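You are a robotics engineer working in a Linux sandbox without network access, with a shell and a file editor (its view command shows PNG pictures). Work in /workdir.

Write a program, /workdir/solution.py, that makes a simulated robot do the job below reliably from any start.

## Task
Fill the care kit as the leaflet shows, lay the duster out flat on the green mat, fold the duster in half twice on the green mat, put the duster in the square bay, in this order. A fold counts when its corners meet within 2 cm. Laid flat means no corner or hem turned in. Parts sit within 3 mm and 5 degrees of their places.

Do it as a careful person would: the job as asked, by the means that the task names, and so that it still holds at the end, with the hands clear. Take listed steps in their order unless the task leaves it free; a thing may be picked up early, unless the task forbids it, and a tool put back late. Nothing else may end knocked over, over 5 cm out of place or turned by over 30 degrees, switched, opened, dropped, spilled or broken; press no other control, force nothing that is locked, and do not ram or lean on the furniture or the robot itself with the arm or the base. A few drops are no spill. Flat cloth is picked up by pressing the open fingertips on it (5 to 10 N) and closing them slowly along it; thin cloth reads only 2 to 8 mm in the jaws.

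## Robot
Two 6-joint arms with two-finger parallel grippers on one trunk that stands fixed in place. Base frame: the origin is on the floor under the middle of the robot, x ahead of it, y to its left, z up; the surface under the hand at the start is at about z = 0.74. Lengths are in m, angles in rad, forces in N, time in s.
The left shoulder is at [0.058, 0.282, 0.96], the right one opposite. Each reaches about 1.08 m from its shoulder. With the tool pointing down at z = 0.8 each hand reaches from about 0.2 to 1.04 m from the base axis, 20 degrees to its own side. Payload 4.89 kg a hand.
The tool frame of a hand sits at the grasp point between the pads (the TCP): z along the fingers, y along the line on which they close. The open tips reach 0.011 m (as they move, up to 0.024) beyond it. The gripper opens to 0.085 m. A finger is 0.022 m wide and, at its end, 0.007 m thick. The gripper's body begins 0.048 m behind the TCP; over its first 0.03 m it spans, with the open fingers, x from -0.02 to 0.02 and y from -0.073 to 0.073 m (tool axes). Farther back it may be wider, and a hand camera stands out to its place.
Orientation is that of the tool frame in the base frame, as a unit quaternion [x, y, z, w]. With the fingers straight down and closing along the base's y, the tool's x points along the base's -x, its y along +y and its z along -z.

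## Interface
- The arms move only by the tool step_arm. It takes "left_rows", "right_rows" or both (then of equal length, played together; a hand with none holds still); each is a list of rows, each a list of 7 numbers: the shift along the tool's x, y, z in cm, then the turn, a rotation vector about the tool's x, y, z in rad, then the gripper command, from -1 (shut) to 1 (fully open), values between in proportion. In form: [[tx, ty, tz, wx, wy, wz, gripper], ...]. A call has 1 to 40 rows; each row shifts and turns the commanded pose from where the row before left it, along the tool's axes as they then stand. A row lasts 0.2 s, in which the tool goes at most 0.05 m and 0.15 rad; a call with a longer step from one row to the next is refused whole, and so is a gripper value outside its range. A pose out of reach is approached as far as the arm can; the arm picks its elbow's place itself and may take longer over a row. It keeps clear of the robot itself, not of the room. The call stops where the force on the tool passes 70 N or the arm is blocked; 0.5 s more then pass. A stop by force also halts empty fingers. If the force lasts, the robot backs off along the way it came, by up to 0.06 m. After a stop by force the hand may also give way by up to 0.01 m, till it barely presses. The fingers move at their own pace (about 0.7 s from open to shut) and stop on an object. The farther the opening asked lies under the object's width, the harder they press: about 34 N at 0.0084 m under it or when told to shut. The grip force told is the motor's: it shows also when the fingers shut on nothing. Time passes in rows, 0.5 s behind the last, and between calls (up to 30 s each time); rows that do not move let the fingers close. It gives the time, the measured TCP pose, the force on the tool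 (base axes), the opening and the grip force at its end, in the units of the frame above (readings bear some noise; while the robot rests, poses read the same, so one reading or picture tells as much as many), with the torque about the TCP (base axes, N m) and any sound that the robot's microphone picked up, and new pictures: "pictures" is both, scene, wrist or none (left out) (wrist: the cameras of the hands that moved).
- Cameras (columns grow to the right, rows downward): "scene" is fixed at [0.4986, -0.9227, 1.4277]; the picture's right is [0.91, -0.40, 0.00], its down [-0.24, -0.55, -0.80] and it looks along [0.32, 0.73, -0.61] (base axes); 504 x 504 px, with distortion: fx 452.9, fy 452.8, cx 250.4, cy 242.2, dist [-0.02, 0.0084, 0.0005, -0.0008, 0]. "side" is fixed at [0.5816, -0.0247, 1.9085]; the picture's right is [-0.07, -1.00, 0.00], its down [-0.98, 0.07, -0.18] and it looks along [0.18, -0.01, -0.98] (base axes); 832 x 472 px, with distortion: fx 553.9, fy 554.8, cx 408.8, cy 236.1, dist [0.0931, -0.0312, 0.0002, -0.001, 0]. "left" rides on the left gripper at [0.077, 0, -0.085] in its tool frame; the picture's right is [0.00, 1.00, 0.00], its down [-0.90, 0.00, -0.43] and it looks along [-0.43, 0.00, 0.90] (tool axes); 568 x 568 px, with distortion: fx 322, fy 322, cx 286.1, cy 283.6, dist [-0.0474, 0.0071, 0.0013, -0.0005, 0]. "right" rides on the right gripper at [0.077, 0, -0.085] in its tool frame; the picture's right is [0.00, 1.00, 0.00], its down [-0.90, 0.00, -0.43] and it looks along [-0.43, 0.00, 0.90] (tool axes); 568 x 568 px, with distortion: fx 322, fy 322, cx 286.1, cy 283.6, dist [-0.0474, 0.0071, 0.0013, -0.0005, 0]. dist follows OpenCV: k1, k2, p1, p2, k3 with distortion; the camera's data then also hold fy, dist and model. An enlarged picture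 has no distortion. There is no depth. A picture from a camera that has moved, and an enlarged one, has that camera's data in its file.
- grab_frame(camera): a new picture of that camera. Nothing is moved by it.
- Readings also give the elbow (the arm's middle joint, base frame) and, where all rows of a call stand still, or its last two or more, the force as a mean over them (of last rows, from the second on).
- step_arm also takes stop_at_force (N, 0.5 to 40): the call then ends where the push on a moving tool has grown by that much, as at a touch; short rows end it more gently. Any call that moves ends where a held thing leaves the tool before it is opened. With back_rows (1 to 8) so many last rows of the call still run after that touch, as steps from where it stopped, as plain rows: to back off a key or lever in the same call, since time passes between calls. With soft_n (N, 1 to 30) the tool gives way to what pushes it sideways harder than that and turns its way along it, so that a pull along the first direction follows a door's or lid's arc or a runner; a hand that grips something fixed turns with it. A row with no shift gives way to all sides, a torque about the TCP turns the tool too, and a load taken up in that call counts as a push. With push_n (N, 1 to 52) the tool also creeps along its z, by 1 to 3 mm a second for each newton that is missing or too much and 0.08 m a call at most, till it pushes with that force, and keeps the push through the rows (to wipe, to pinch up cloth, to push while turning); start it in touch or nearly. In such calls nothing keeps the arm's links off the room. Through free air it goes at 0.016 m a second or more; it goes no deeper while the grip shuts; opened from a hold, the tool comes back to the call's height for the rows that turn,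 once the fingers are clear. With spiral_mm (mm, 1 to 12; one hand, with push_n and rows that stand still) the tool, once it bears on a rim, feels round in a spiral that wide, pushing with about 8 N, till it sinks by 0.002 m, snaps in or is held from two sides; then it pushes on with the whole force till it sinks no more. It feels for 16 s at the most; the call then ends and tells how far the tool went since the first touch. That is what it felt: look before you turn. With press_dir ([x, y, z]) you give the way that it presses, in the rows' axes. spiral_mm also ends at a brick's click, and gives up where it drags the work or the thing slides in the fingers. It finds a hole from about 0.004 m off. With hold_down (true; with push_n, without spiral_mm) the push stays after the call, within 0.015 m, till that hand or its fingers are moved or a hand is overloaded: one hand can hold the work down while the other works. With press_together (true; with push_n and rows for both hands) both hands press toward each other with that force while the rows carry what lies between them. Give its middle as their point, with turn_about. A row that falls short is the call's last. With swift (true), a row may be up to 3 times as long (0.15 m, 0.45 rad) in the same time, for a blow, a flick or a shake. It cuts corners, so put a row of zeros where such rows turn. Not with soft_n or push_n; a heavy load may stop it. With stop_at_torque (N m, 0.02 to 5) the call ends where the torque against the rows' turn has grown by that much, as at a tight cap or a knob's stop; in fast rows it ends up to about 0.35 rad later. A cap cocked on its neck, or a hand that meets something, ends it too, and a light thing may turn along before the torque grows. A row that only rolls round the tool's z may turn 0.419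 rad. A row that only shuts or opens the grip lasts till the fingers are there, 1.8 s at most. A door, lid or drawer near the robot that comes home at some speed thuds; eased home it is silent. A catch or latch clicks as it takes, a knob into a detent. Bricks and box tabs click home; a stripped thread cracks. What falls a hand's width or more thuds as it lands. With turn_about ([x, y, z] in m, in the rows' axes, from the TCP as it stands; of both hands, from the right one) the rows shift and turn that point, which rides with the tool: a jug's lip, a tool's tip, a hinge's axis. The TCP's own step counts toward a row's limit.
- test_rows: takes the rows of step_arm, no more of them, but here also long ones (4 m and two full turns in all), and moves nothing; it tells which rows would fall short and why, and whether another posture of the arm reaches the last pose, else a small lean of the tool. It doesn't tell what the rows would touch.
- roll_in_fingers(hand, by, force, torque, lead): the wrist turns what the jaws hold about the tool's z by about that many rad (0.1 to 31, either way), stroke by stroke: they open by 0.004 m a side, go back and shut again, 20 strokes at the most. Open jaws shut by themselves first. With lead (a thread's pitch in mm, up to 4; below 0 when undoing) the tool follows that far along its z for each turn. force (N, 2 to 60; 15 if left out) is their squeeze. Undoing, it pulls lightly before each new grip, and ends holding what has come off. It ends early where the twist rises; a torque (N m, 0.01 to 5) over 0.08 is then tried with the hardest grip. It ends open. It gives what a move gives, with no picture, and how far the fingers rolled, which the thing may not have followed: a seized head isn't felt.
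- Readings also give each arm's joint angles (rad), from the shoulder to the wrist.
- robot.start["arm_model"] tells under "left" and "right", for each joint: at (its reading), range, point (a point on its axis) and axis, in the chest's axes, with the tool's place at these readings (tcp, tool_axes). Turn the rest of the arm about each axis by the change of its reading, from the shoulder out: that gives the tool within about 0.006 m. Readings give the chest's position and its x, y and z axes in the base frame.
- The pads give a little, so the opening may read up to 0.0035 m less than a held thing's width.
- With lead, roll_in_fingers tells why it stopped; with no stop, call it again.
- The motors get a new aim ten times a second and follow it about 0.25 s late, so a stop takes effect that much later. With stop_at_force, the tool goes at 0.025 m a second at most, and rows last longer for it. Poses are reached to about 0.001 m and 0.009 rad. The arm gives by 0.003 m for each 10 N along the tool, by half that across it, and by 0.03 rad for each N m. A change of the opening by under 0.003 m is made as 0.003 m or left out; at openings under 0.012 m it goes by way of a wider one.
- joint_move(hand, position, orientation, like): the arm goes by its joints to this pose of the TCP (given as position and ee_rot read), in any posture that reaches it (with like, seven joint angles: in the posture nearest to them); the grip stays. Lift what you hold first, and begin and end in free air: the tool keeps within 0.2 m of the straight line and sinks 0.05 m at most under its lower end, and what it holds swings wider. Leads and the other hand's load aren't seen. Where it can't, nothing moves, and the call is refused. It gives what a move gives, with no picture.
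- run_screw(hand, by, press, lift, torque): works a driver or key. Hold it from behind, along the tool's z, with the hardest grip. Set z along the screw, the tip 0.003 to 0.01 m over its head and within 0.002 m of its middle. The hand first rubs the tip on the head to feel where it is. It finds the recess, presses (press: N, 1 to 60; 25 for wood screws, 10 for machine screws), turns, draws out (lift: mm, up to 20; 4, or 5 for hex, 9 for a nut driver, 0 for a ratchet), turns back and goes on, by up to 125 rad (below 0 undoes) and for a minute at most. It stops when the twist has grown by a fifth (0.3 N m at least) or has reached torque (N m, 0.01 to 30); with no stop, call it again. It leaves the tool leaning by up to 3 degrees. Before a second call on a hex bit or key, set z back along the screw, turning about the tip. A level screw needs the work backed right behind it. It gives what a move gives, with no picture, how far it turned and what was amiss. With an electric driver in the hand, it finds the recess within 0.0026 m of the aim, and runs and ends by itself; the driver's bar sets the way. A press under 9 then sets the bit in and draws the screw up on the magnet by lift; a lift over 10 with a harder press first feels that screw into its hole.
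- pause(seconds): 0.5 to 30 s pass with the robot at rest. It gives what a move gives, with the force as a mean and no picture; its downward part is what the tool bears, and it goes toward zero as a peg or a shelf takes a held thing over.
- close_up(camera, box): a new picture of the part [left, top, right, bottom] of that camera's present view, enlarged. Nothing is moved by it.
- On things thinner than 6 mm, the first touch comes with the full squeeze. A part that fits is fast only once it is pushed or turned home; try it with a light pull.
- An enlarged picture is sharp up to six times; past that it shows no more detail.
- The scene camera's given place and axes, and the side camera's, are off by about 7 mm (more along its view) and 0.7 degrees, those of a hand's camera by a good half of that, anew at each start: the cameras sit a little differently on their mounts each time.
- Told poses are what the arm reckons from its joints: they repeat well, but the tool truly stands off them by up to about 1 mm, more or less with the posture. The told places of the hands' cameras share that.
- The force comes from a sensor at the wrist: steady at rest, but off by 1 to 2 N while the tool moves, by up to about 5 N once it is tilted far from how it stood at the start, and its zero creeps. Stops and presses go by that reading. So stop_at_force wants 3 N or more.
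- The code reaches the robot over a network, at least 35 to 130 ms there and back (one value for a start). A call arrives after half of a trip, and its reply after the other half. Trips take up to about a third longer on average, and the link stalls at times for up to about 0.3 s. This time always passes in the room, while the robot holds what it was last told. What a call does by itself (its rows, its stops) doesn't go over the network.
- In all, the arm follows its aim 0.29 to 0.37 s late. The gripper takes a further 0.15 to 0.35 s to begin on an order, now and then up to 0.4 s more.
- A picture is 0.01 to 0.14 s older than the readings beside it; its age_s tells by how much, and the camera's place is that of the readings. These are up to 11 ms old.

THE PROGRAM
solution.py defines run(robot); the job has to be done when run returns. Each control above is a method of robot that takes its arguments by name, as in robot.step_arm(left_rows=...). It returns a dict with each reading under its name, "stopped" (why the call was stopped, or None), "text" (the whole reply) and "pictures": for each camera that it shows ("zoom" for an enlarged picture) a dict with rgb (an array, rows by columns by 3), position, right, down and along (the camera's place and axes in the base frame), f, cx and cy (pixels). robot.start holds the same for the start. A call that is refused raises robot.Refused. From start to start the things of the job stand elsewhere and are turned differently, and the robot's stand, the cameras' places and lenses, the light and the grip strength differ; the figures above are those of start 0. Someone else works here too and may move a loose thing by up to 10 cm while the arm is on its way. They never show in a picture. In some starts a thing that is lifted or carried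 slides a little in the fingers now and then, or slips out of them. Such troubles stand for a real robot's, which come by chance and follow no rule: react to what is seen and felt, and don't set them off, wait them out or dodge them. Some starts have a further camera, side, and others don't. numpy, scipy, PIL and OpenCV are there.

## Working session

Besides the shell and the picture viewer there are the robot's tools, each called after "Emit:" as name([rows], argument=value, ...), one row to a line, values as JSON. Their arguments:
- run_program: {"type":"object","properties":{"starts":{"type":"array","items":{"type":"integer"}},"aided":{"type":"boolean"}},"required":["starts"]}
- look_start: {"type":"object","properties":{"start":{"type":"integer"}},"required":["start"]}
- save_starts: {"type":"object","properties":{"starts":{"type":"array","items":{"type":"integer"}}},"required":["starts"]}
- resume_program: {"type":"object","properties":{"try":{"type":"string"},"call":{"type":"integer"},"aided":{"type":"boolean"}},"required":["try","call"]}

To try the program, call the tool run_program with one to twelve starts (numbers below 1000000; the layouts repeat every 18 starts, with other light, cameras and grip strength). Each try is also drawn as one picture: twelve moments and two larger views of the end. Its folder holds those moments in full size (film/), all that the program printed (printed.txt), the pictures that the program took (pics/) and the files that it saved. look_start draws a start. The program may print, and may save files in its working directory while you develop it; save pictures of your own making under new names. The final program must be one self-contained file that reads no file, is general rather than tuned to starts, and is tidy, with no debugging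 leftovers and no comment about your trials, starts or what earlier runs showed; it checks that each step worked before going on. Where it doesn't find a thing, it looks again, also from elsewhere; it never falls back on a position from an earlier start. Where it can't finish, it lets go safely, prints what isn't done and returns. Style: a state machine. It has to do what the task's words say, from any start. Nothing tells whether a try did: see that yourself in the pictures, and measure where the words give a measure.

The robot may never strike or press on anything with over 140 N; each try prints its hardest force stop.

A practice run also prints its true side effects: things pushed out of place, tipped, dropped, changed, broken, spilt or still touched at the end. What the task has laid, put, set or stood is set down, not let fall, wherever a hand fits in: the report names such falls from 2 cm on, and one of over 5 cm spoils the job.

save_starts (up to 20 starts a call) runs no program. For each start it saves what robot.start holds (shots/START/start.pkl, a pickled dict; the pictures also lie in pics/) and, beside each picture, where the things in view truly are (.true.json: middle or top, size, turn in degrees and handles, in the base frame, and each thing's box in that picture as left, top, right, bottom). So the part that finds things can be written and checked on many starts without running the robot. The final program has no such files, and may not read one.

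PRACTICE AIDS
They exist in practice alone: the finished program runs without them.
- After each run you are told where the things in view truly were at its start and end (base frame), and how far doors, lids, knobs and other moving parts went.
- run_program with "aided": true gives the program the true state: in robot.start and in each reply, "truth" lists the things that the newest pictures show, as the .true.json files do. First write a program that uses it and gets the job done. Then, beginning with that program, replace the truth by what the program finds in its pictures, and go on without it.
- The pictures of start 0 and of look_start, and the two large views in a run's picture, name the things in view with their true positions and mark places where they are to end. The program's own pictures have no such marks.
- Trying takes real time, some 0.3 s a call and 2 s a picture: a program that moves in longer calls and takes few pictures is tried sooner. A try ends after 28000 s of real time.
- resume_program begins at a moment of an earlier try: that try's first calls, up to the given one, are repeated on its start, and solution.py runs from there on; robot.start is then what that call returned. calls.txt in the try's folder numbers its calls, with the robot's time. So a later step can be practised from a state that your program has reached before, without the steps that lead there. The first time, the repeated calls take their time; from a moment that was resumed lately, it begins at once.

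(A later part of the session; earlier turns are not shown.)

View /workdir/dev/m.png

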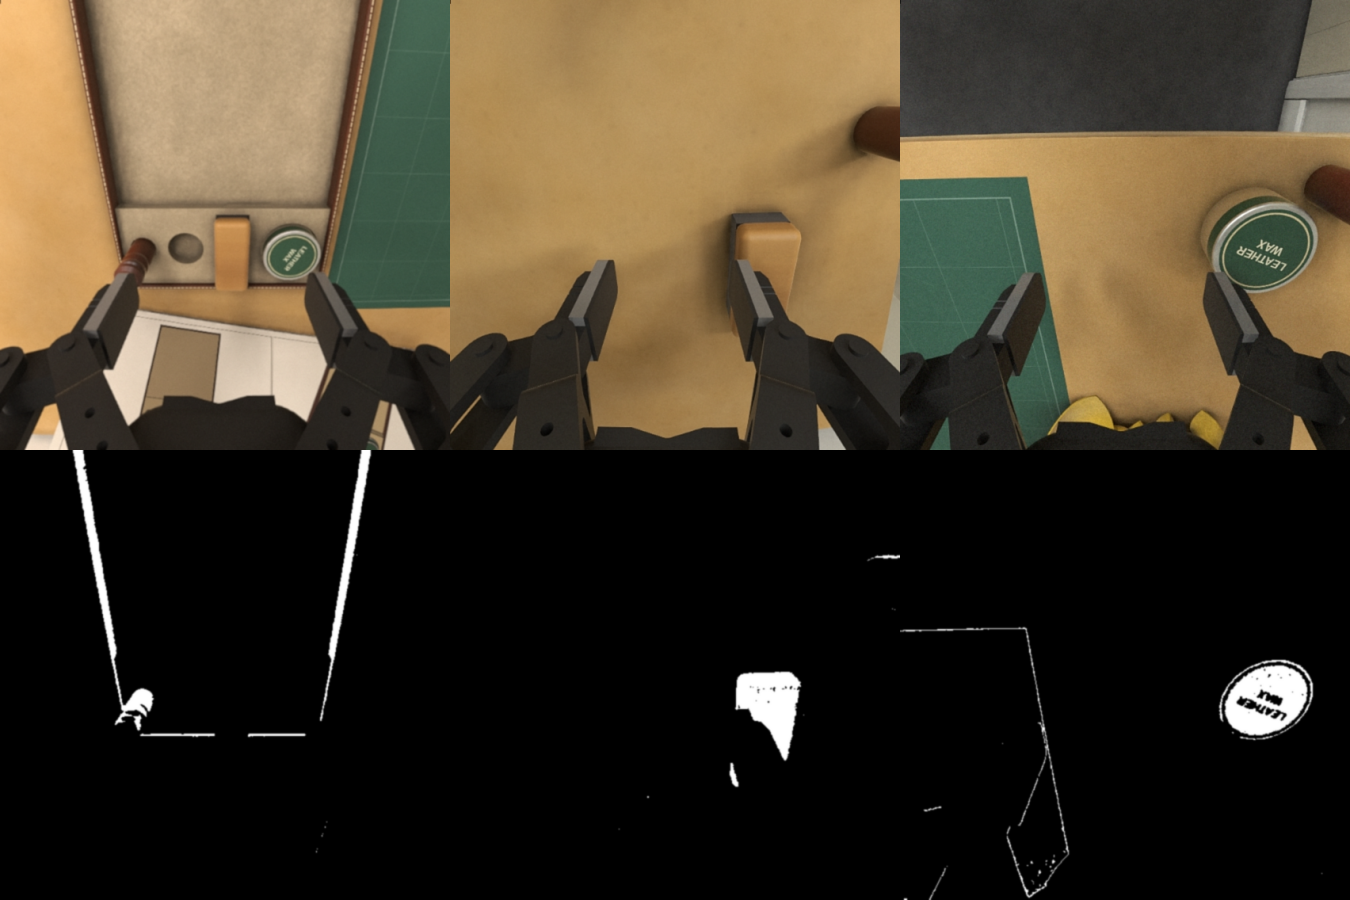

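```bash
cd /workdir && ls -la . src dev && cat src/a_head.py src/b_view.py
```

```text
.:
total 36
drwxr-xr-x  8 agent agent 4096 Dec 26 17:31 .
drwxr-xr-x 22 root  root  4096 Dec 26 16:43 ..
drwxr-xr-x  3 agent agent 4096 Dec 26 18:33 dev
drwxr-xr-x  2 agent agent 4096 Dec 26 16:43 pics
drwxr-xr-x 49 agent agent 4096 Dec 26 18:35 runs
drwxr-xr-x 20 agent agent 4096 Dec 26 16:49 shots
-rw-r--r--  1 agent agent   44 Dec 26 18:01 solution.py
drwxr-xr-x  2 agent agent 4096 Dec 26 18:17 src
drwxr-xr-x  3 agent agent 4096 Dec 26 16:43 start0

dev:
total 11768
drwxr-xr-x 3 agent agent    4096 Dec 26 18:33 .
drwxr-xr-x 8 agent agent    4096 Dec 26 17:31 ..
drwxr-xr-x 2 agent agent    4096 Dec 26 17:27 __pycache__
-rw-r--r-- 1 agent agent    2579 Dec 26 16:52 base.py
-rw-r--r-- 1 agent agent    2839 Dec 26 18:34 devrun.py
-rw-r--r-- 1 agent agent    1627 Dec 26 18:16 lib.py
-rw-r--r-- 1 agent agent  845932 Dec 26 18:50 m.png
-rw-r--r-- 1 agent agent 1491944 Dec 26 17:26 m2.png
-rw-r--r-- 1 agent agent    5958 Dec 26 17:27 mo.py
-rw-r--r-- 1 agent agent     641 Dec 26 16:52 mont.py
-rw-r--r-- 1 agent agent    2569 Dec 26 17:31 mounts.pkl
-rwxr-xr-x 1 agent agent     247 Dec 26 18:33 show.sh
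-rw-r--r-- 1 agent agent 3220656 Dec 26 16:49 side0.png
-rw-r--r-- 1 agent agent 3195558 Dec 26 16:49 side1.png
-rw-r--r-- 1 agent agent 3186713 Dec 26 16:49 side2.png
-rwxr-xr-x 1 agent agent     348 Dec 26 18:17 sum.sh
-rw-r--r-- 1 agent agent     748 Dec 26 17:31 t_cal.py
-rw-r--r-- 1 agent agent    2515 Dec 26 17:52 t_paint.py
-rw-r--r-- 1 agent agent    1302 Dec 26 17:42 t_parts.py
-rw-r--r-- 1 agent agent    2163 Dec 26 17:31 t_tray.py
-rw-r--r-- 1 agent agent    1273 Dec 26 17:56 t_tray2.py
-rw-r--r-- 1 agent agent    1356 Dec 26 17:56 t_tray3.py
-rw-r--r-- 1 agent agent     344 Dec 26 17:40 v1.py
-rw-r--r-- 1 agent agent     836 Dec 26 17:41 v2.py
-rw-r--r-- 1 agent agent    1245 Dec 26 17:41 v3.py
-rw-r--r-- 1 agent agent     831 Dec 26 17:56 v4.py
-rw-r--r-- 1 agent agent     720 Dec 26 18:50 v5.py

src:
total 64
drwxr-xr-x 2 agent agent  4096 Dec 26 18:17 .
drwxr-xr-x 8 agent agent  4096 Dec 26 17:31 ..
-rw-r--r-- 1 agent agent  2715 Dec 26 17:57 a_head.py
-rw-r--r-- 1 agent agent  9420 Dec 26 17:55 b_view.py
-rw-r--r-- 1 agent agent  6372 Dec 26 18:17 c_parts.py
-rw-r--r-- 1 agent agent  4005 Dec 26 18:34 d_tray.py
-rw-r--r-- 1 agent agent  4062 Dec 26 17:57 m_arms.py
-rw-r--r-- 1 agent agent  3039 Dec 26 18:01 n_station.py
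-rw-r--r-- 1 agent agent 16044 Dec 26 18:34 p_kit.py
-rw-r--r-- 1 agent agent   501 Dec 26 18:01 y_run.py
"""Fills the leather care kit, then spreads, folds and packs the duster.

The job is a state machine (see Job.run). Every state looks before it acts, checks its own
result and names the state that follows. All places come from the hand cameras, which are
first calibrated on the edges of the green mat.
"""
from collections import Counter, namedtuple

import cv2
import numpy as np
from scipy import ndimage
from scipy.optimize import least_squares
from scipy.spatial.transform import Rotation as Rot

HANDS = ("left", "right")
SIDE = {"left": 1.0, "right": -1.0}
UP = np.array([0.0, 0.0, 1.0])

BENCH_Z = 0.74
MAT_SIDE = 0.38
DUSTER_SIDE = 0.30


# ---------------------------------------------------------------- geometry

def unit(v):
    v = np.asarray(v, float)
    return v / (np.linalg.norm(v, axis=-1, keepdims=True) + 1e-12)


def norm(v):
    return np.linalg.norm(v, axis=-1)


def heading(angle):
    return np.array([np.cos(angle), np.sin(angle)])


def bearing(v):
    return float(np.arctan2(v[1], v[0]))


def across(v):
    """The plane vector v turned a quarter turn to the left."""
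    v = np.asarray(v, float)
    return np.stack([-v[..., 1], v[..., 0]], -1)


def wrap(angle, period=2 * np.pi):
    return (angle + period / 2) % period - period / 2


def lifted(xy, height=0.0):
    """Plane points as space points, so high over the bench."""
    xy = np.asarray(xy, float)[..., :2]
    return np.concatenate([xy, np.full(xy.shape[:-1] + (1,), BENCH_Z + height)], -1)


def placed(local, pose):
    """Points given in a thing's own plane frame, for the thing at pose (x, y, yaw)."""
    local = np.asarray(local, float)
    ahead = heading(pose[2])
    return np.asarray(pose[:2]) + local[..., :1] * ahead + local[..., 1:2] * across(ahead)


def box_outline(half_x, half_y, count, trim=0.0):
    """Points on a centred rectangle, and their outward normals."""
    run = np.linspace(-1, 1, count)[:, None]
    points, normals = [], []
    for normal, out, along in (((1, 0), half_x, half_y), ((-1, 0), half_x, half_y),
                               ((0, 1), half_y, half_x), ((0, -1), half_y, half_x)):
        points.append(np.multiply(normal, out) + run * across(normal) * (along - trim))
        normals.append(np.tile(normal, (count, 1)))
    return np.concatenate(points), np.concatenate(normals).astype(float)


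def ring(count):
    angles = np.arange(count) * 2 * np.pi / count
    return np.stack([np.cos(angles), np.sin(angles)], -1)


def gap_to_segment(point, a, b):
    share = np.clip(np.sum((point - a) * (b - a), -1) / (np.sum((b - a) ** 2) + 1e-12), 0, 1)
    return norm(point - a - np.multiply.outer(share, b - a))


class Trouble(Exception):
    """A step cannot be done."""


# ---------------------------------------------------------------- pictures

class View:
    """A picture with its camera.

    mount corrects the camera's told place (shift and turn, in its own axes); bench is the tone
    in which this camera shows the bench.
    """

    def __init__(self, picture, on_hand=True, mount=None, bench=None):
        self.rgb = np.asarray(picture["rgb"], np.float32)
        self.tone = tones(cv2.GaussianBlur(self.rgb, (0, 0), 0.8)) - (0.0 if bench is None else bench)
        self.likeness = {}
        self.told_place = np.asarray(picture["position"], float)
        self.told_axes = np.column_stack([picture[k] for k in ("right", "down", "along")])
        self.focal = np.array([picture["f"], picture.get("fy", picture["f"])], float)
        self.centre = np.array([picture["cx"], picture["cy"]], float)
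        self.dist = np.asarray(picture.get("dist", np.zeros(5)), float)
        self.on_hand = on_hand
        self.set_mount(np.zeros(6) if mount is None else mount)

    def set_mount(self, mount):
        self.place = self.told_place + self.told_axes @ mount[:3]
        self.axes = self.told_axes @ Rot.from_rotvec(mount[3:]).as_matrix()

    def _slopes(self, points):
        local = (np.asarray(points, float) - self.place) @ self.axes
        return local[..., :2] / np.maximum(local[..., 2:], 1e-3)

    def pixels(self, points):
        slopes = np.clip(self._slopes(points), -2, 2)
        x, y = slopes[..., 0], slopes[..., 1]
        k1, k2, p1, p2, k3 = self.dist
        r2 = x * x + y * y
        k = 1 + r2 * (k1 + r2 * (k2 + r2 * k3))
        bent = np.stack([x * k + 2 * p1 * x * y + p2 * (r2 + 2 * x * x),
                         y * k + p1 * (r2 + 2 * y * y) + 2 * p2 * x * y], -1)
        return bent * self.focal + self.centre

    def sees(self, points):
        """Which points lie in the picture and clear of the hand's own open fingers."""
        uv, slopes = self.pixels(points), self._slopes(points)
        rows, columns = self.rgb.shape[:2]
        seen = (uv > 1).all(-1) & (uv < (columns - 2, rows - 2)).all(-1)
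        seen &= (np.abs(slopes) < 1.5).all(-1)
        if self.on_hand:
            seen &= (slopes[..., 1] < 0.11) | (np.abs(slopes[..., 0]) < 0.27) & (slopes[..., 1] < 0.55)
        return seen

    def at(self, uv, image=None):
        """Interpolated picture values at these pixels."""
        image = self.rgb if image is None else image
        flat = np.asarray(uv, np.float32).reshape(-1, 2)
        padded = np.pad(flat, ((0, -len(flat) % 1024), (0, 0))).reshape(-1, 1024, 2)
        values = cv2.remap(image, padded, None, cv2.INTER_LINEAR, borderMode=cv2.BORDER_REPLICATE)
        return values.reshape(-1, *image.shape[2:])[:len(flat)].reshape(uv.shape[:-1] + image.shape[2:])

    def colours(self, points):
        return self.at(self.pixels(points))

    def onto(self, uv, z):
        """Where the rays through these pixels meet the level z."""
        slopes = cv2.undistortPoints(((uv - self.centre) / self.focal).reshape(-1, 1, 2),
                                     np.eye(3), self.dist).reshape(-1, 2)
        rays = np.column_stack([slopes, np.ones(len(slopes))]) @ self.axes.T
        return self.place[:2] + rays[:, :2] * ((z - self.place[2]) / rays[:, 2])[:, None]


class Plan:
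    """A patch of the bench seen from straight above: rows run along x, columns along y."""

    def __init__(self, centre, half_x, half_y, cell):
        self.cell = cell
        self.origin = np.asarray(centre[:2], float) - (half_x, half_y)
        shape = int(2 * half_x / cell) + 1, int(2 * half_y / cell) + 1
        self.xy = self.origin + cell * np.moveaxis(np.indices(shape), 0, -1)

    def draw(self, view, height=0.0):
        points = lifted(self.xy, height)
        return view.colours(points), view.sees(points)

    def cells(self, xy):
        index = np.rint((np.asarray(xy) - self.origin) / self.cell).astype(int)
        index = np.clip(index, 0, np.subtract(self.xy.shape[:2], 1))
        return index[..., 0], index[..., 1]

    def outline(self, mask):
        """The outer border of the mask's largest piece, anticlockwise as seen from above."""
        borders, _ = cv2.findContours(mask.astype(np.uint8), cv2.RETR_EXTERNAL, cv2.CHAIN_APPROX_NONE)
        border = self.origin + self.cell * max(borders, key=cv2.contourArea)[:, 0, ::-1]
        return border if cv2.contourArea(border.astype(np.float32), True) > 0 else border[::-1]


RED, BLUE, LIGHT = np.eye(3)


def tones(rgb):
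    """Log colour: red over green, blue over green, and brightness."""
    logs = np.log(rgb + 4.0)
    return np.stack([logs[..., 0] - logs[..., 1], logs[..., 2] - logs[..., 1], logs[..., 1]], -1)


def is_green(rgb):
    tone = tones(rgb)
    return (tone[..., 0] < -0.22) & (tone[..., 1] < 0.12) & (rgb[..., 1] > 25)


def is_wood(rgb):
    tone = tones(rgb)
    return ((tone[..., 0] > 0.1) & (tone[..., 0] < 0.48) & (tone[..., 1] < -0.28)
            & (tone[..., 1] > -0.85) & (rgb[..., 0] > 70))


def largest(mask):
    labels, count = ndimage.label(mask)
    if not count:
        return mask
    return labels == 1 + np.argmax(np.bincount(labels.ravel())[1:])


def disc(radius):
    return cv2.getStructuringElement(cv2.MORPH_ELLIPSE, (2 * radius + 1, 2 * radius + 1))


def morph(mask, operation, radius):
    return cv2.morphologyEx(mask.astype(np.uint8), operation, disc(radius)) > 0


def find_steps(view, image, points, normals, reach):
    """Looks across each space point, within reach along its plane normal, for a rise in image.

    Gives the pixels of the steepest rises and their slopes, zero where there is none.
    """
    centre = view.pixels(points)
    way = view.pixels(points + 0.001 * np.pad(normals, ((0, 0), (0, 1)))) - centre
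    span = int(np.ceil(min(reach * 2000 * np.median(norm(way)), 200))) + 4
    offsets = np.arange(-span, span + 1) / 2
    uv = centre[:, None] + unit(way)[:, None] * offsets[:, None]
    beside = unit(across(way))[:, None, None] * np.arange(-2, 3)[:, None]
    profile = view.at(uv[:, :, None] + beside, image.astype(np.float32)).mean(2)
    score = ndimage.gaussian_filter1d(profile, 2.0, axis=1, order=1, mode="nearest")
    peak = 1 + np.argmax(score[:, 1:-1], axis=1)
    rows = np.arange(len(points))
    before, top, after = (score[rows, peak + k] for k in (-1, 0, 1))
    shift = np.clip(0.5 * (before - after) / np.minimum(before - 2 * top + after, -1e-6), -1, 1)
    edge = centre + unit(way) * (offsets[peak] + shift / 2)[:, None]
    return edge, np.where(view.sees(points) & (top >= before) & (top >= after), top, 0.0)


# ---------------------------------------------------------------- the mat

def spot_mat(views):
    """Rough pose of the green mat from any pictures, or None."""
    plan = Plan((0.8, 0.0), 0.45, 0.8, 0.005)
    votes = np.zeros(plan.xy.shape[:2], np.float32)
    for view in views:
        rgb, seen = plan.draw(view)
        votes += seen * (is_green(rgb) * 1.0 - is_wood(rgb))
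    size = int(MAT_SIDE / plan.cell)
    best, pose = 0.25 * size * size, None
    for yaw in np.radians(np.arange(-44, 45, 2)):
        stencil = np.zeros((2 * size + 1, 2 * size + 1), np.float32)
        cv2.fillConvexPoly(stencil, cv2.boxPoints(((size, size), (size, size), -np.degrees(yaw))).round().astype(int), 1)
        score = cv2.filter2D(votes, -1, stencil * size * size / stencil.sum(), borderType=cv2.BORDER_CONSTANT)
        if score.max() > best:
            best = score.max()
            pose = np.append(plan.xy[np.unravel_index(score.argmax(), score.shape)], yaw)
    return pose


def fit_mat(views, pose, mount=None):
    """Fits the mat's edges. Without a given mount, the camera's mount is fitted too.

    Gives (mat pose, mount), or None where too little of the edges is found.
    """
    local, local_normals = box_outline(MAT_SIDE / 2, MAT_SIDE / 2, 70, trim=0.004)
    free = mount is None
    state = np.concatenate([pose, [0.0], np.zeros(6) if free else mount])
    anchor = state[3:].copy()
    give = np.array([0.0005] + [0.004] * 3 + [0.008] * 3) * (1 if free else 1e-3)
    for reach in (0.025, 0.005, 0.003):
        found = []
        for view in views:
            view.set_mount(state[4:])
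            points = lifted(placed(local, state[:3]))
            normals = placed(local_normals, (0, 0, state[2]))
            edge, score = find_steps(view, view.rgb @ (1, 0, -1), points, normals, reach)
            on_bench = view.onto(edge, BENCH_Z)
            good = ((score > 2) & is_green(view.colours(lifted(on_bench - 0.004 * normals)))
                    & is_wood(view.colours(lifted(on_bench + 0.004 * normals))))
            if good.sum() > 10:
                found.append((view, edge[good], local_normals[good]))
        if not found or np.abs(np.concatenate([f[2] for f in found])).sum(0).min() < 20:
            return None

        def misses(s):
            out = [0.0005 * (s[3:] - anchor) / give]
            for view, edge, outward in found:
                view.set_mount(s[4:])
                offset = view.onto(edge, BENCH_Z) - s[:2]
                out.append(np.sum(offset * placed(outward, (0, 0, s[2])), -1) - MAT_SIDE / 2 - s[3])
            return np.concatenate(out)

        state = least_squares(misses, state, loss="soft_l1", f_scale=0.0005, x_scale=0.001, max_nfev=25).x
    if np.median(np.abs(misses(state))) > 0.001:
        return None
    return state[:3], state[4:]
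```

```bash
cd /workdir && cat src/c_parts.py src/d_tray.py
```

```text
# ---------------------------------------------------------------- the parts of the kit

# Colours as limits (weights, low, high) on a pixel's tone less the bench's tone.
PAINTS = {
    "beech": ((RED + 0.25 * BLUE + 0.05 * LIGHT, 0.032, 0.13), (BLUE, -0.22, 0.14), (LIGHT, -0.7, 0.6)),
    "shaded beech": ((RED, 0.02, 0.18), (BLUE, -0.28, -0.09), (LIGHT, -1.4, -0.3)),
    "lid": ((RED, -1.6, -0.33), (BLUE - 0.2 * RED, 0.24, 0.36)),
    "steel": ((RED, -0.36, -0.14), (BLUE, 0.26, 0.52), (LIGHT, -0.45, 1.2)),
    "amber": ((RED, 0.2, 0.6), (BLUE, -0.9, -0.1), (LIGHT, -1.4, -0.15)),
    "label": ((RED, -0.18, -0.05), (BLUE, 0.12, 0.32), (LIGHT, -0.6, 0.7)),
    "black": ((RED, -0.28, -0.05), (BLUE, 0.22, 0.52), (LIGHT, -2.2, -0.65)),
    "felt": ((RED, -0.18, -0.04), (BLUE, 0.06, 0.3), (LIGHT, -0.9, 0.5)),
    "rosewood": ((RED, 0.1, 0.48), (BLUE, -0.14, 0.42), (LIGHT, -1.8, -0.55)),
}


def likeness(view, paint):
    """For each pixel, from 0 to 1, how much of it shows the paint."""
    if paint not in view.likeness:
        within = [(view.tone @ weights > low) & (view.tone @ weights < high)
                  for weights, low, high in PAINTS[paint]]
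        view.likeness[paint] = cv2.GaussianBlur(np.all(within, 0).astype(np.float32), (0, 0), 0.8)
    return view.likeness[paint]


def lathed(paints, *profile):
    """Surface samples of a turned shape, its profile given as (radius, height) from below."""
    points, facets = [], []
    for a, b in zip(np.array(profile[:-1]), np.array(profile[1:])):
        count = int(np.ceil(norm(b - a) / 0.0025))
        for share in (np.arange(count) + 0.5) / count:
            radius, height = a + share * (b - a)
            around = ring(int(radius * 2000) + 6)
            slope = (b - a) * 2 * np.pi * radius / count / len(around)
            points.append(np.column_stack([radius * around, np.full(len(around), height)]))
            facets.append(np.column_stack([slope[1] * around, np.full(len(around), -slope[0])]))
    return paints, np.concatenate(points), np.concatenate(facets)


def block(paints, half, height, faces):
    """Surface samples of a box whose middle is so high: of its faces across the given axes."""
    points, facets = [], []
    for axis in faces:
        counts = np.where(np.arange(3) == axis, 1, np.ceil(np.divide(half, 0.00125))).astype(int)
        grid = (np.indices(counts).reshape(3, -1).T + 0.5) / counts * 2 - 1
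        for normal in (np.eye(3)[axis], -np.eye(3)[axis])[:1 + (axis < 2)]:
            points.append((grid + normal) * half + height * UP)
            facets.append(np.tile(normal * 4 * np.prod(half) / half[axis] / len(grid), (len(grid), 1)))
    return paints, np.concatenate(points), np.concatenate(facets)


class Part:
    """Size, grasp height of the fingertips, pocket (in the tray's frame) and looks of a part."""

    def __init__(self, name, length, width, height, tips, pocket, skin):
        self.name, self.length, self.width, self.height = name, length, width, height
        self.tips, self.pocket, self.skin = tips, np.array(pocket), skin
        self.round = length == width


PARTS = (
    Part("brush", 0.076, 0.032, 0.032, 0.0165, (0.1032, 0.0086),
         [block(["beech"], (0.037, 0.015, 0.007), 0.0245, (2,)),
          block(["beech", "shaded beech"], (0.0375, 0.0155, 0.006), 0.0235, (0, 1))]),
    Part("tin", 0.055, 0.055, 0.026, 0.0145, (0.1032, 0.0657),
         [lathed(["lid"], (0.0205, 0.026), (0.0, 0.026)),
          lathed(["steel"], (0.0275, 0.022), (0.0265, 0.0255), (0.0245, 0.026))]),
    Part("slicker", 0.024, 0.024, 0.062, 0.019, (0.1032, -0.0794),
         [lathed(["rosewood"], (0.0, 0.0), (0.012, 0.0), (0.012, 0.058), (0.009, 0.062), (0.0, 0.062))]),
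    Part("bottle", 0.034, 0.034, 0.078, 0.019, (0.1032, -0.0375),
         [lathed(["amber", "label"], (0.0, 0.0), (0.017, 0.0), (0.017, 0.046)),
          lathed(["amber", "black"], (0.017, 0.046), (0.017, 0.052), (0.012, 0.059)),
          lathed(["black"], (0.0105, 0.061), (0.0105, 0.078), (0.0, 0.078))]),
)


def match_part(part, views, poses, floor, lying):
    """For each pose (x, y, yaw): the area in pixels that fits the part's looks, and the whole area."""
    fitting, whole = np.zeros((2, len(poses)))
    turns = Rot.from_euler("z", poses[:, 2:]) * Rot.from_euler("y", np.pi / 2 * lying)
    turns = turns.as_matrix().transpose(0, 2, 1)
    middles = lifted(poses, floor + (part.width if lying else part.height) / 2)[:, None]
    for paints, points, facets in part.skin:
        points, facets = middles + (points - part.height / 2 * UP) @ turns, facets @ turns
        for view in views:
            rays = view.place - points
            area = np.maximum(np.sum(facets * rays, -1), 0) / norm(rays) ** 3 * view.focal[0] ** 2
            area *= view.sees(points)
            uv = view.pixels(points)
            fitting += np.sum(area * np.max([view.at(uv, likeness(view, p)) for p in paints], 0), -1)
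            whole += area.sum(-1)
    return fitting, whole


def fit_part(part, views, start, floor=0.0, lying=False):
    """Climbs from the place start to the pose that fits best. Gives (pose, fitting area, share)."""
    turnable = lying or not part.round
    poses = np.array([[*start, yaw] for yaw in np.arange(0, 2 * np.pi, 0.4 if turnable else 7)])
    moves = np.vstack([np.zeros(3), np.pad(ring(6), ((0, 0), (0, 1)))] + [(0, 0, 25), (0, 0, -25)] * turnable)
    step = 0.008
    for count in range(40):
        fitting, whole = match_part(part, views, poses, floor, lying)
        best = np.argmax(2 * fitting - whole)
        pose, area, share = poses[best], fitting[best], fitting[best] / (whole[best] + 1e-9)
        if count and best == 0:
            step /= 2
        if step < 0.0002:
            break
        poses = pose + step * moves
    return pose, area, share


def spot_part(part, view, region):
    """Rough places, best first, where the picture shows the part's main paint within the plan region."""
    points = lifted(region.xy, part.height * 0.8)
    paint = part.skin[0][0][0]
    votes = view.at(view.pixels(points), likeness(view, paint)) * view.sees(points)
    votes = ndimage.gaussian_filter(votes, 0.3 * part.width / region.cell, mode="constant")
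    peaks = (votes == ndimage.maximum_filter(votes, int(0.05 / region.cell))) & (votes > 0.2)
    return region.xy[peaks][np.argsort(-votes[peaks])][:4]


# ---------------------------------------------------------------- the tray

TRAY_HALF = np.array([0.15, 0.105])
TRAY_WALL, TRAY_HEIGHT, TRAY_FLOOR = 0.004, 0.022, 0.005
INSERT_HEIGHT, INSERT_EDGE = 0.017, 0.06
BAY_MIDDLE = np.array([-0.042, 0.0])


def spot_tray(view, mat):
    """Rough pose of the tray, its pockets at the far end, or None."""
    plan = Plan(placed((0.0, -0.33), mat), 0.3, 0.3, 0.003)
    points = lifted(plan.xy, INSERT_HEIGHT)
    felt, hide = (view.at(view.pixels(points), likeness(view, paint)) for paint in ("felt", "rosewood"))
    votes = view.sees(points) * (2 * np.maximum(felt, hide) - 1).astype(np.float32)
    size = TRAY_HALF[::-1] * 2 / plan.cell
    best, pose = 0.3 * size.prod(), None
    for yaw in mat[2] + np.radians(np.arange(-40, 41, 2)):
        stencil = np.zeros((131, 131), np.float32)
        cv2.fillConvexPoly(stencil, cv2.boxPoints(((65, 65), size, -np.degrees(yaw))).round().astype(int), 1)
        score = cv2.filter2D(votes, -1, stencil * size.prod() / stencil.sum(), borderType=cv2.BORDER_CONSTANT)
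        if score.max() > best:
            best = score.max()
            pose = np.append(plan.xy[np.unravel_index(score.argmax(), score.shape)], yaw)
    return pose


def tray_edges(view, pose, empty):
    """Edges of the tray as (image that rises across them, points, normals, least slope, weight)."""
    rim, outward = box_outline(*(TRAY_HALF - TRAY_WALL), 40, trim=0.01)
    facing = np.sum((view.place[:2] - placed(rim, pose)) * placed(outward, (0, 0, pose[2])), -1) < 0
    foot = np.where(rim[:, 0] > INSERT_EDGE, INSERT_HEIGHT, TRAY_FLOOR)
    not_felt = ~morph(np.abs(view.tone @ RED + 0.1) < 0.14, cv2.MORPH_OPEN, 3)
    yield not_felt, np.column_stack([rim, np.where(facing, foot, TRAY_HEIGHT)]), outward, 0.05, 0.3
    step = np.column_stack([np.full(30, INSERT_EDGE), np.linspace(-0.09, 0.09, 30), np.full(30, INSERT_HEIGHT)])
    yield view.rgb.sum(-1), step, np.tile((1.0, 0.0), (30, 1)), 2.0, 0.5
    for part in empty:
        if part.round:
            outward = ring(48)
            border = outward * (part.width / 2 + 0.0006)
        else:
            border, outward = box_outline(0.0367, 0.0157, 12, trim=0.003)
        points = np.column_stack([border + part.pocket, np.full(len(border), INSERT_HEIGHT)])
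        yield view.rgb.sum(-1), points, outward, 2.0, 1.0


def fit_tray(view, pose, empty):
    """Fits the tray's walls and the pockets of the parts in empty. Gives its pose, or None.

    The tray's level is left a little free: that takes up the camera's error in depth.
    """
    state = np.append(pose, 0.0)
    for reach in (0.012, 0.005, 0.002, 0.0015):
        rows = []
        for image, local, normals, least, weight in tray_edges(view, state, empty):
            points = lifted(placed(local, state), state[3]) + local[:, 2:] * UP
            edge, slope = find_steps(view, image, points, placed(normals, (0, 0, state[2])), reach)
            rows.append(np.hstack([edge, local, weight * normals])[slope > least])
        edge, local, normals = np.split(np.concatenate(rows), (2, 5), axis=1)
        if np.abs(normals).sum(0).min() < 8:
            return None

        def misses(s):
            off = view.onto(edge, BENCH_Z + s[3] + local[:, 2]) - placed(local, s)
            return np.append(np.sum(off * placed(normals, (0, 0, s[2])), -1), 0.05 * s[3])

        state = least_squares(misses, state, loss="cauchy", f_scale=reach / 6, x_scale=0.001, max_nfev=25).x
    return state[:3] if np.median(np.abs(misses(state))) < 0.0004 and abs(state[3]) < 0.008 else None


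def tray_is_at(view, pose):
    """Whether the walls in view are where the pose has them."""
    hits = seen = 0
    for image, local, normals, least, _ in tray_edges(view, pose, []):
        points = lifted(placed(local, pose)) + local[:, 2:] * UP
        hits += np.sum(find_steps(view, image, points, placed(normals, (0, 0, pose[2])), 0.0015)[1] > least)
        seen += np.sum(view.sees(points))
    return hits > 0.4 * seen
```

```bash
cd /workdir && cat src/m_arms.py src/n_station.py
```

```text
# ---------------------------------------------------------------- moving the hands

OPEN, SHUT = 0.085, 0.0
TRAVEL, CARRY, CREEP = 0.22, 0.09, 0.02
CLEAR = 0.135
ARM_FOOT = {hand: np.array([0.06, 0.42 * SIDE[hand]]) for hand in HANDS}

# A waypoint. What is None stays as it is; gap is the opening asked from its first row on.
Aim = namedtuple("Aim", "place turn gap speed rows", defaults=(None, None, None, TRAVEL, 1))


def tool(yaw=0.0, lean=(0.0, 0.0)):
    """Fingers down and turned by yaw, then leaned so that the tips point toward lean, by its length."""
    return Rot.from_rotvec([lean[1], -lean[0], 0]) * Rot.from_euler("z", yaw) * Rot.from_quat([0, 1, 0, 0])


def tip_reach(gap):
    """How far the fingertips stand beyond the TCP at this opening."""
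    return np.interp(gap, (0.03, 0.045, 0.06, OPEN), (0.0245, 0.023, 0.0195, 0.0105))


def stretch_of(hand, xy):
    return norm(np.asarray(xy)[..., :2] - ARM_FOOT[hand])


class Arms:
    """Plays waypoints given in the base frame, and keeps the latest readings."""

    def __init__(self, robot):
        self.robot = robot
        self.reading = robot.start
        self.gap = dict.fromkeys(HANDS, OPEN)

    def place(self, hand):
        return np.array(self.reading[hand + "_position"], float)

    def turn(self, hand):
        return Rot.from_quat(self.reading[hand + "_ee_rot"])

    def width(self, hand):
        return self.reading[hand + "_gripper_width"]

    def force(self, hand):
        return np.array(self.reading[hand + "_wrist_force"], float)

    def rows(self, paths):
        """The rows of step_arm for each hand's list of aims; the lists are played together."""
        at = {hand: (self.place(hand), self.turn(hand)) for hand in paths}
        rows = {hand: [] for hand in paths}
        for aims in zip(*paths.values()):
            legs, count = {}, 1
            for hand, aim in zip(paths, aims):
                place, turn = at[hand]
                at[hand] = (place if aim.place is None else np.asarray(aim.place, float),
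                            turn if aim.turn is None else aim.turn)
                self.gap[hand] = self.gap[hand] if aim.gap is None else aim.gap
                shift, twist = at[hand][0] - place, (turn.inv() * at[hand][1]).as_rotvec()
                legs[hand] = turn, shift, twist
                count = max(count, aim.rows, int(np.ceil(max(norm(shift) / aim.speed * 5, norm(twist) / 0.14))))
            for hand, (turn, shift, twist) in legs.items():
                grip = np.clip(2 * self.gap[hand] / OPEN - 1, -1, 1)
                for row in range(count):
                    step = (turn * Rot.from_rotvec(twist * row / count)).inv().apply(shift * 100 / count)
                    rows[hand].append([float(v) for v in (*step, *(twist / count), grip)])
        return rows

    def together(self, paths, **options):
        """Moves the hands. Tells whether all rows were played."""
        rows = self.rows(paths)
        for first in range(0, max(map(len, rows.values())), 40):
            part = {hand + "_rows": rows[hand][first:first + 40] for hand in rows}
            self.reading = self.robot.step_arm(**part, **options)
            if self.reading["stopped"]:
                return False
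        return True

    def move(self, hand, *aims, **options):
        return self.together({hand: aims}, **options)

    def approach(self, hand, place, turn=None, gap=None):
        """Aims that lead a hand to a place over the top of all that stands on the bench."""
        here, level = self.place(hand), BENCH_Z + CLEAR
        return [Aim([*here[:2], max(here[2], level)]), Aim([*place[:2], max(place[2], level)], turn, gap), Aim(place)]

    def settle(self, hand, place, turn, tolerance):
        """Corrects the hand's pose until the readings agree with it."""
        for _ in range(5):
            if norm((self.place(hand) - place)[:2]) < tolerance and (self.turn(hand).inv() * turn).magnitude() < 0.006:
                break
            if not self.move(hand, Aim(place, turn), Aim()):
                break


# ---------------------------------------------------------------- looking round the bench

class Station:
    """The hands with their cameras, and the place of the mat that all else is reckoned from."""

    def __init__(self, robot):
        self.robot = robot
        self.arms = Arms(robot)
        self.mount = dict.fromkeys(HANDS)
        self.bench = dict.fromkeys(HANDS)
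        self.mat = None

    def on_mat(self, ahead, left):
        return placed((ahead, left), self.mat)

    def snap(self, hand):
        picture = self.robot.grab_frame(camera=hand)["pictures"][hand]
        return View(picture, mount=self.mount[hand], bench=self.bench[hand])

    def look(self, hand, xy, height, yaw=0.0):
        """A picture from the open hand held so high over xy, or as near to that as it reaches."""
        out = np.asarray(xy, float) - ARM_FOOT[hand]
        out *= min(1.0, np.interp(height, (0.13, 0.33, 0.41), (0.89, 0.835, 0.785)) / norm(out))
        place = lifted(ARM_FOOT[hand] + out, height)
        self.make_room(hand, place)
        self.arms.move(hand, *self.arms.approach(hand, place, tool(yaw), OPEN), Aim())
        return self.snap(hand)

    def rest_place(self, hand):
        side = 0.0 if self.mat is None else self.mat[1]
        return np.array([0.62, side + 0.40 * SIDE[hand], BENCH_Z + 0.24])

    def rest(self, *hands):
        self.arms.together({h: self.arms.approach(h, self.rest_place(h), tool()) for h in hands})

    def make_room(self, hand, place):
        """Takes the other hand out of the way of a hand that is to go to place."""
        other = HANDS[hand == "left"]
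        if (place[1] - self.arms.place(other)[1]) * SIDE[hand] < 0.33:
            self.rest(other)

    def find_mat(self):
        pictures = self.robot.start["pictures"]
        views = [View(picture, on_hand=name in HANDS) for name, picture in pictures.items()]
        for hand, side in (("right", -0.15), ("left", 0.15), ("right", -0.45), ("left", 0.45)):
            self.mat = spot_mat(views)
            if self.mat is not None:
                return
            views.append(self.look(hand, (0.7, side), 0.3))
        raise Trouble("the green mat is not to be seen")

    def calibrate(self, hand):
        """Finds how the hand's camera sits, from three views of the mat's edges."""
        side, views = SIDE[hand], []
        for shift in (0.0, 0.04):
            for ahead, left, height, yaw in ((-0.04, 0.06, 0.30, 0.0), (-0.05, 0.10, 0.26, -1.57),
                                             (-0.09, 0.14, 0.15, 0.7)):
                views.append(self.look(hand, self.on_mat(ahead - shift, side * left), height + shift, side * yaw))
            fit = fit_mat(views, self.mat)
            if fit is not None:
                self.mat, self.mount[hand] = fit
                rgb = np.concatenate([view.rgb for view in views])
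                self.bench[hand] = np.median(tones(rgb[is_wood(rgb)]), 0)
                return
        raise Trouble("the %s camera does not show the edges of the mat" % hand)
```

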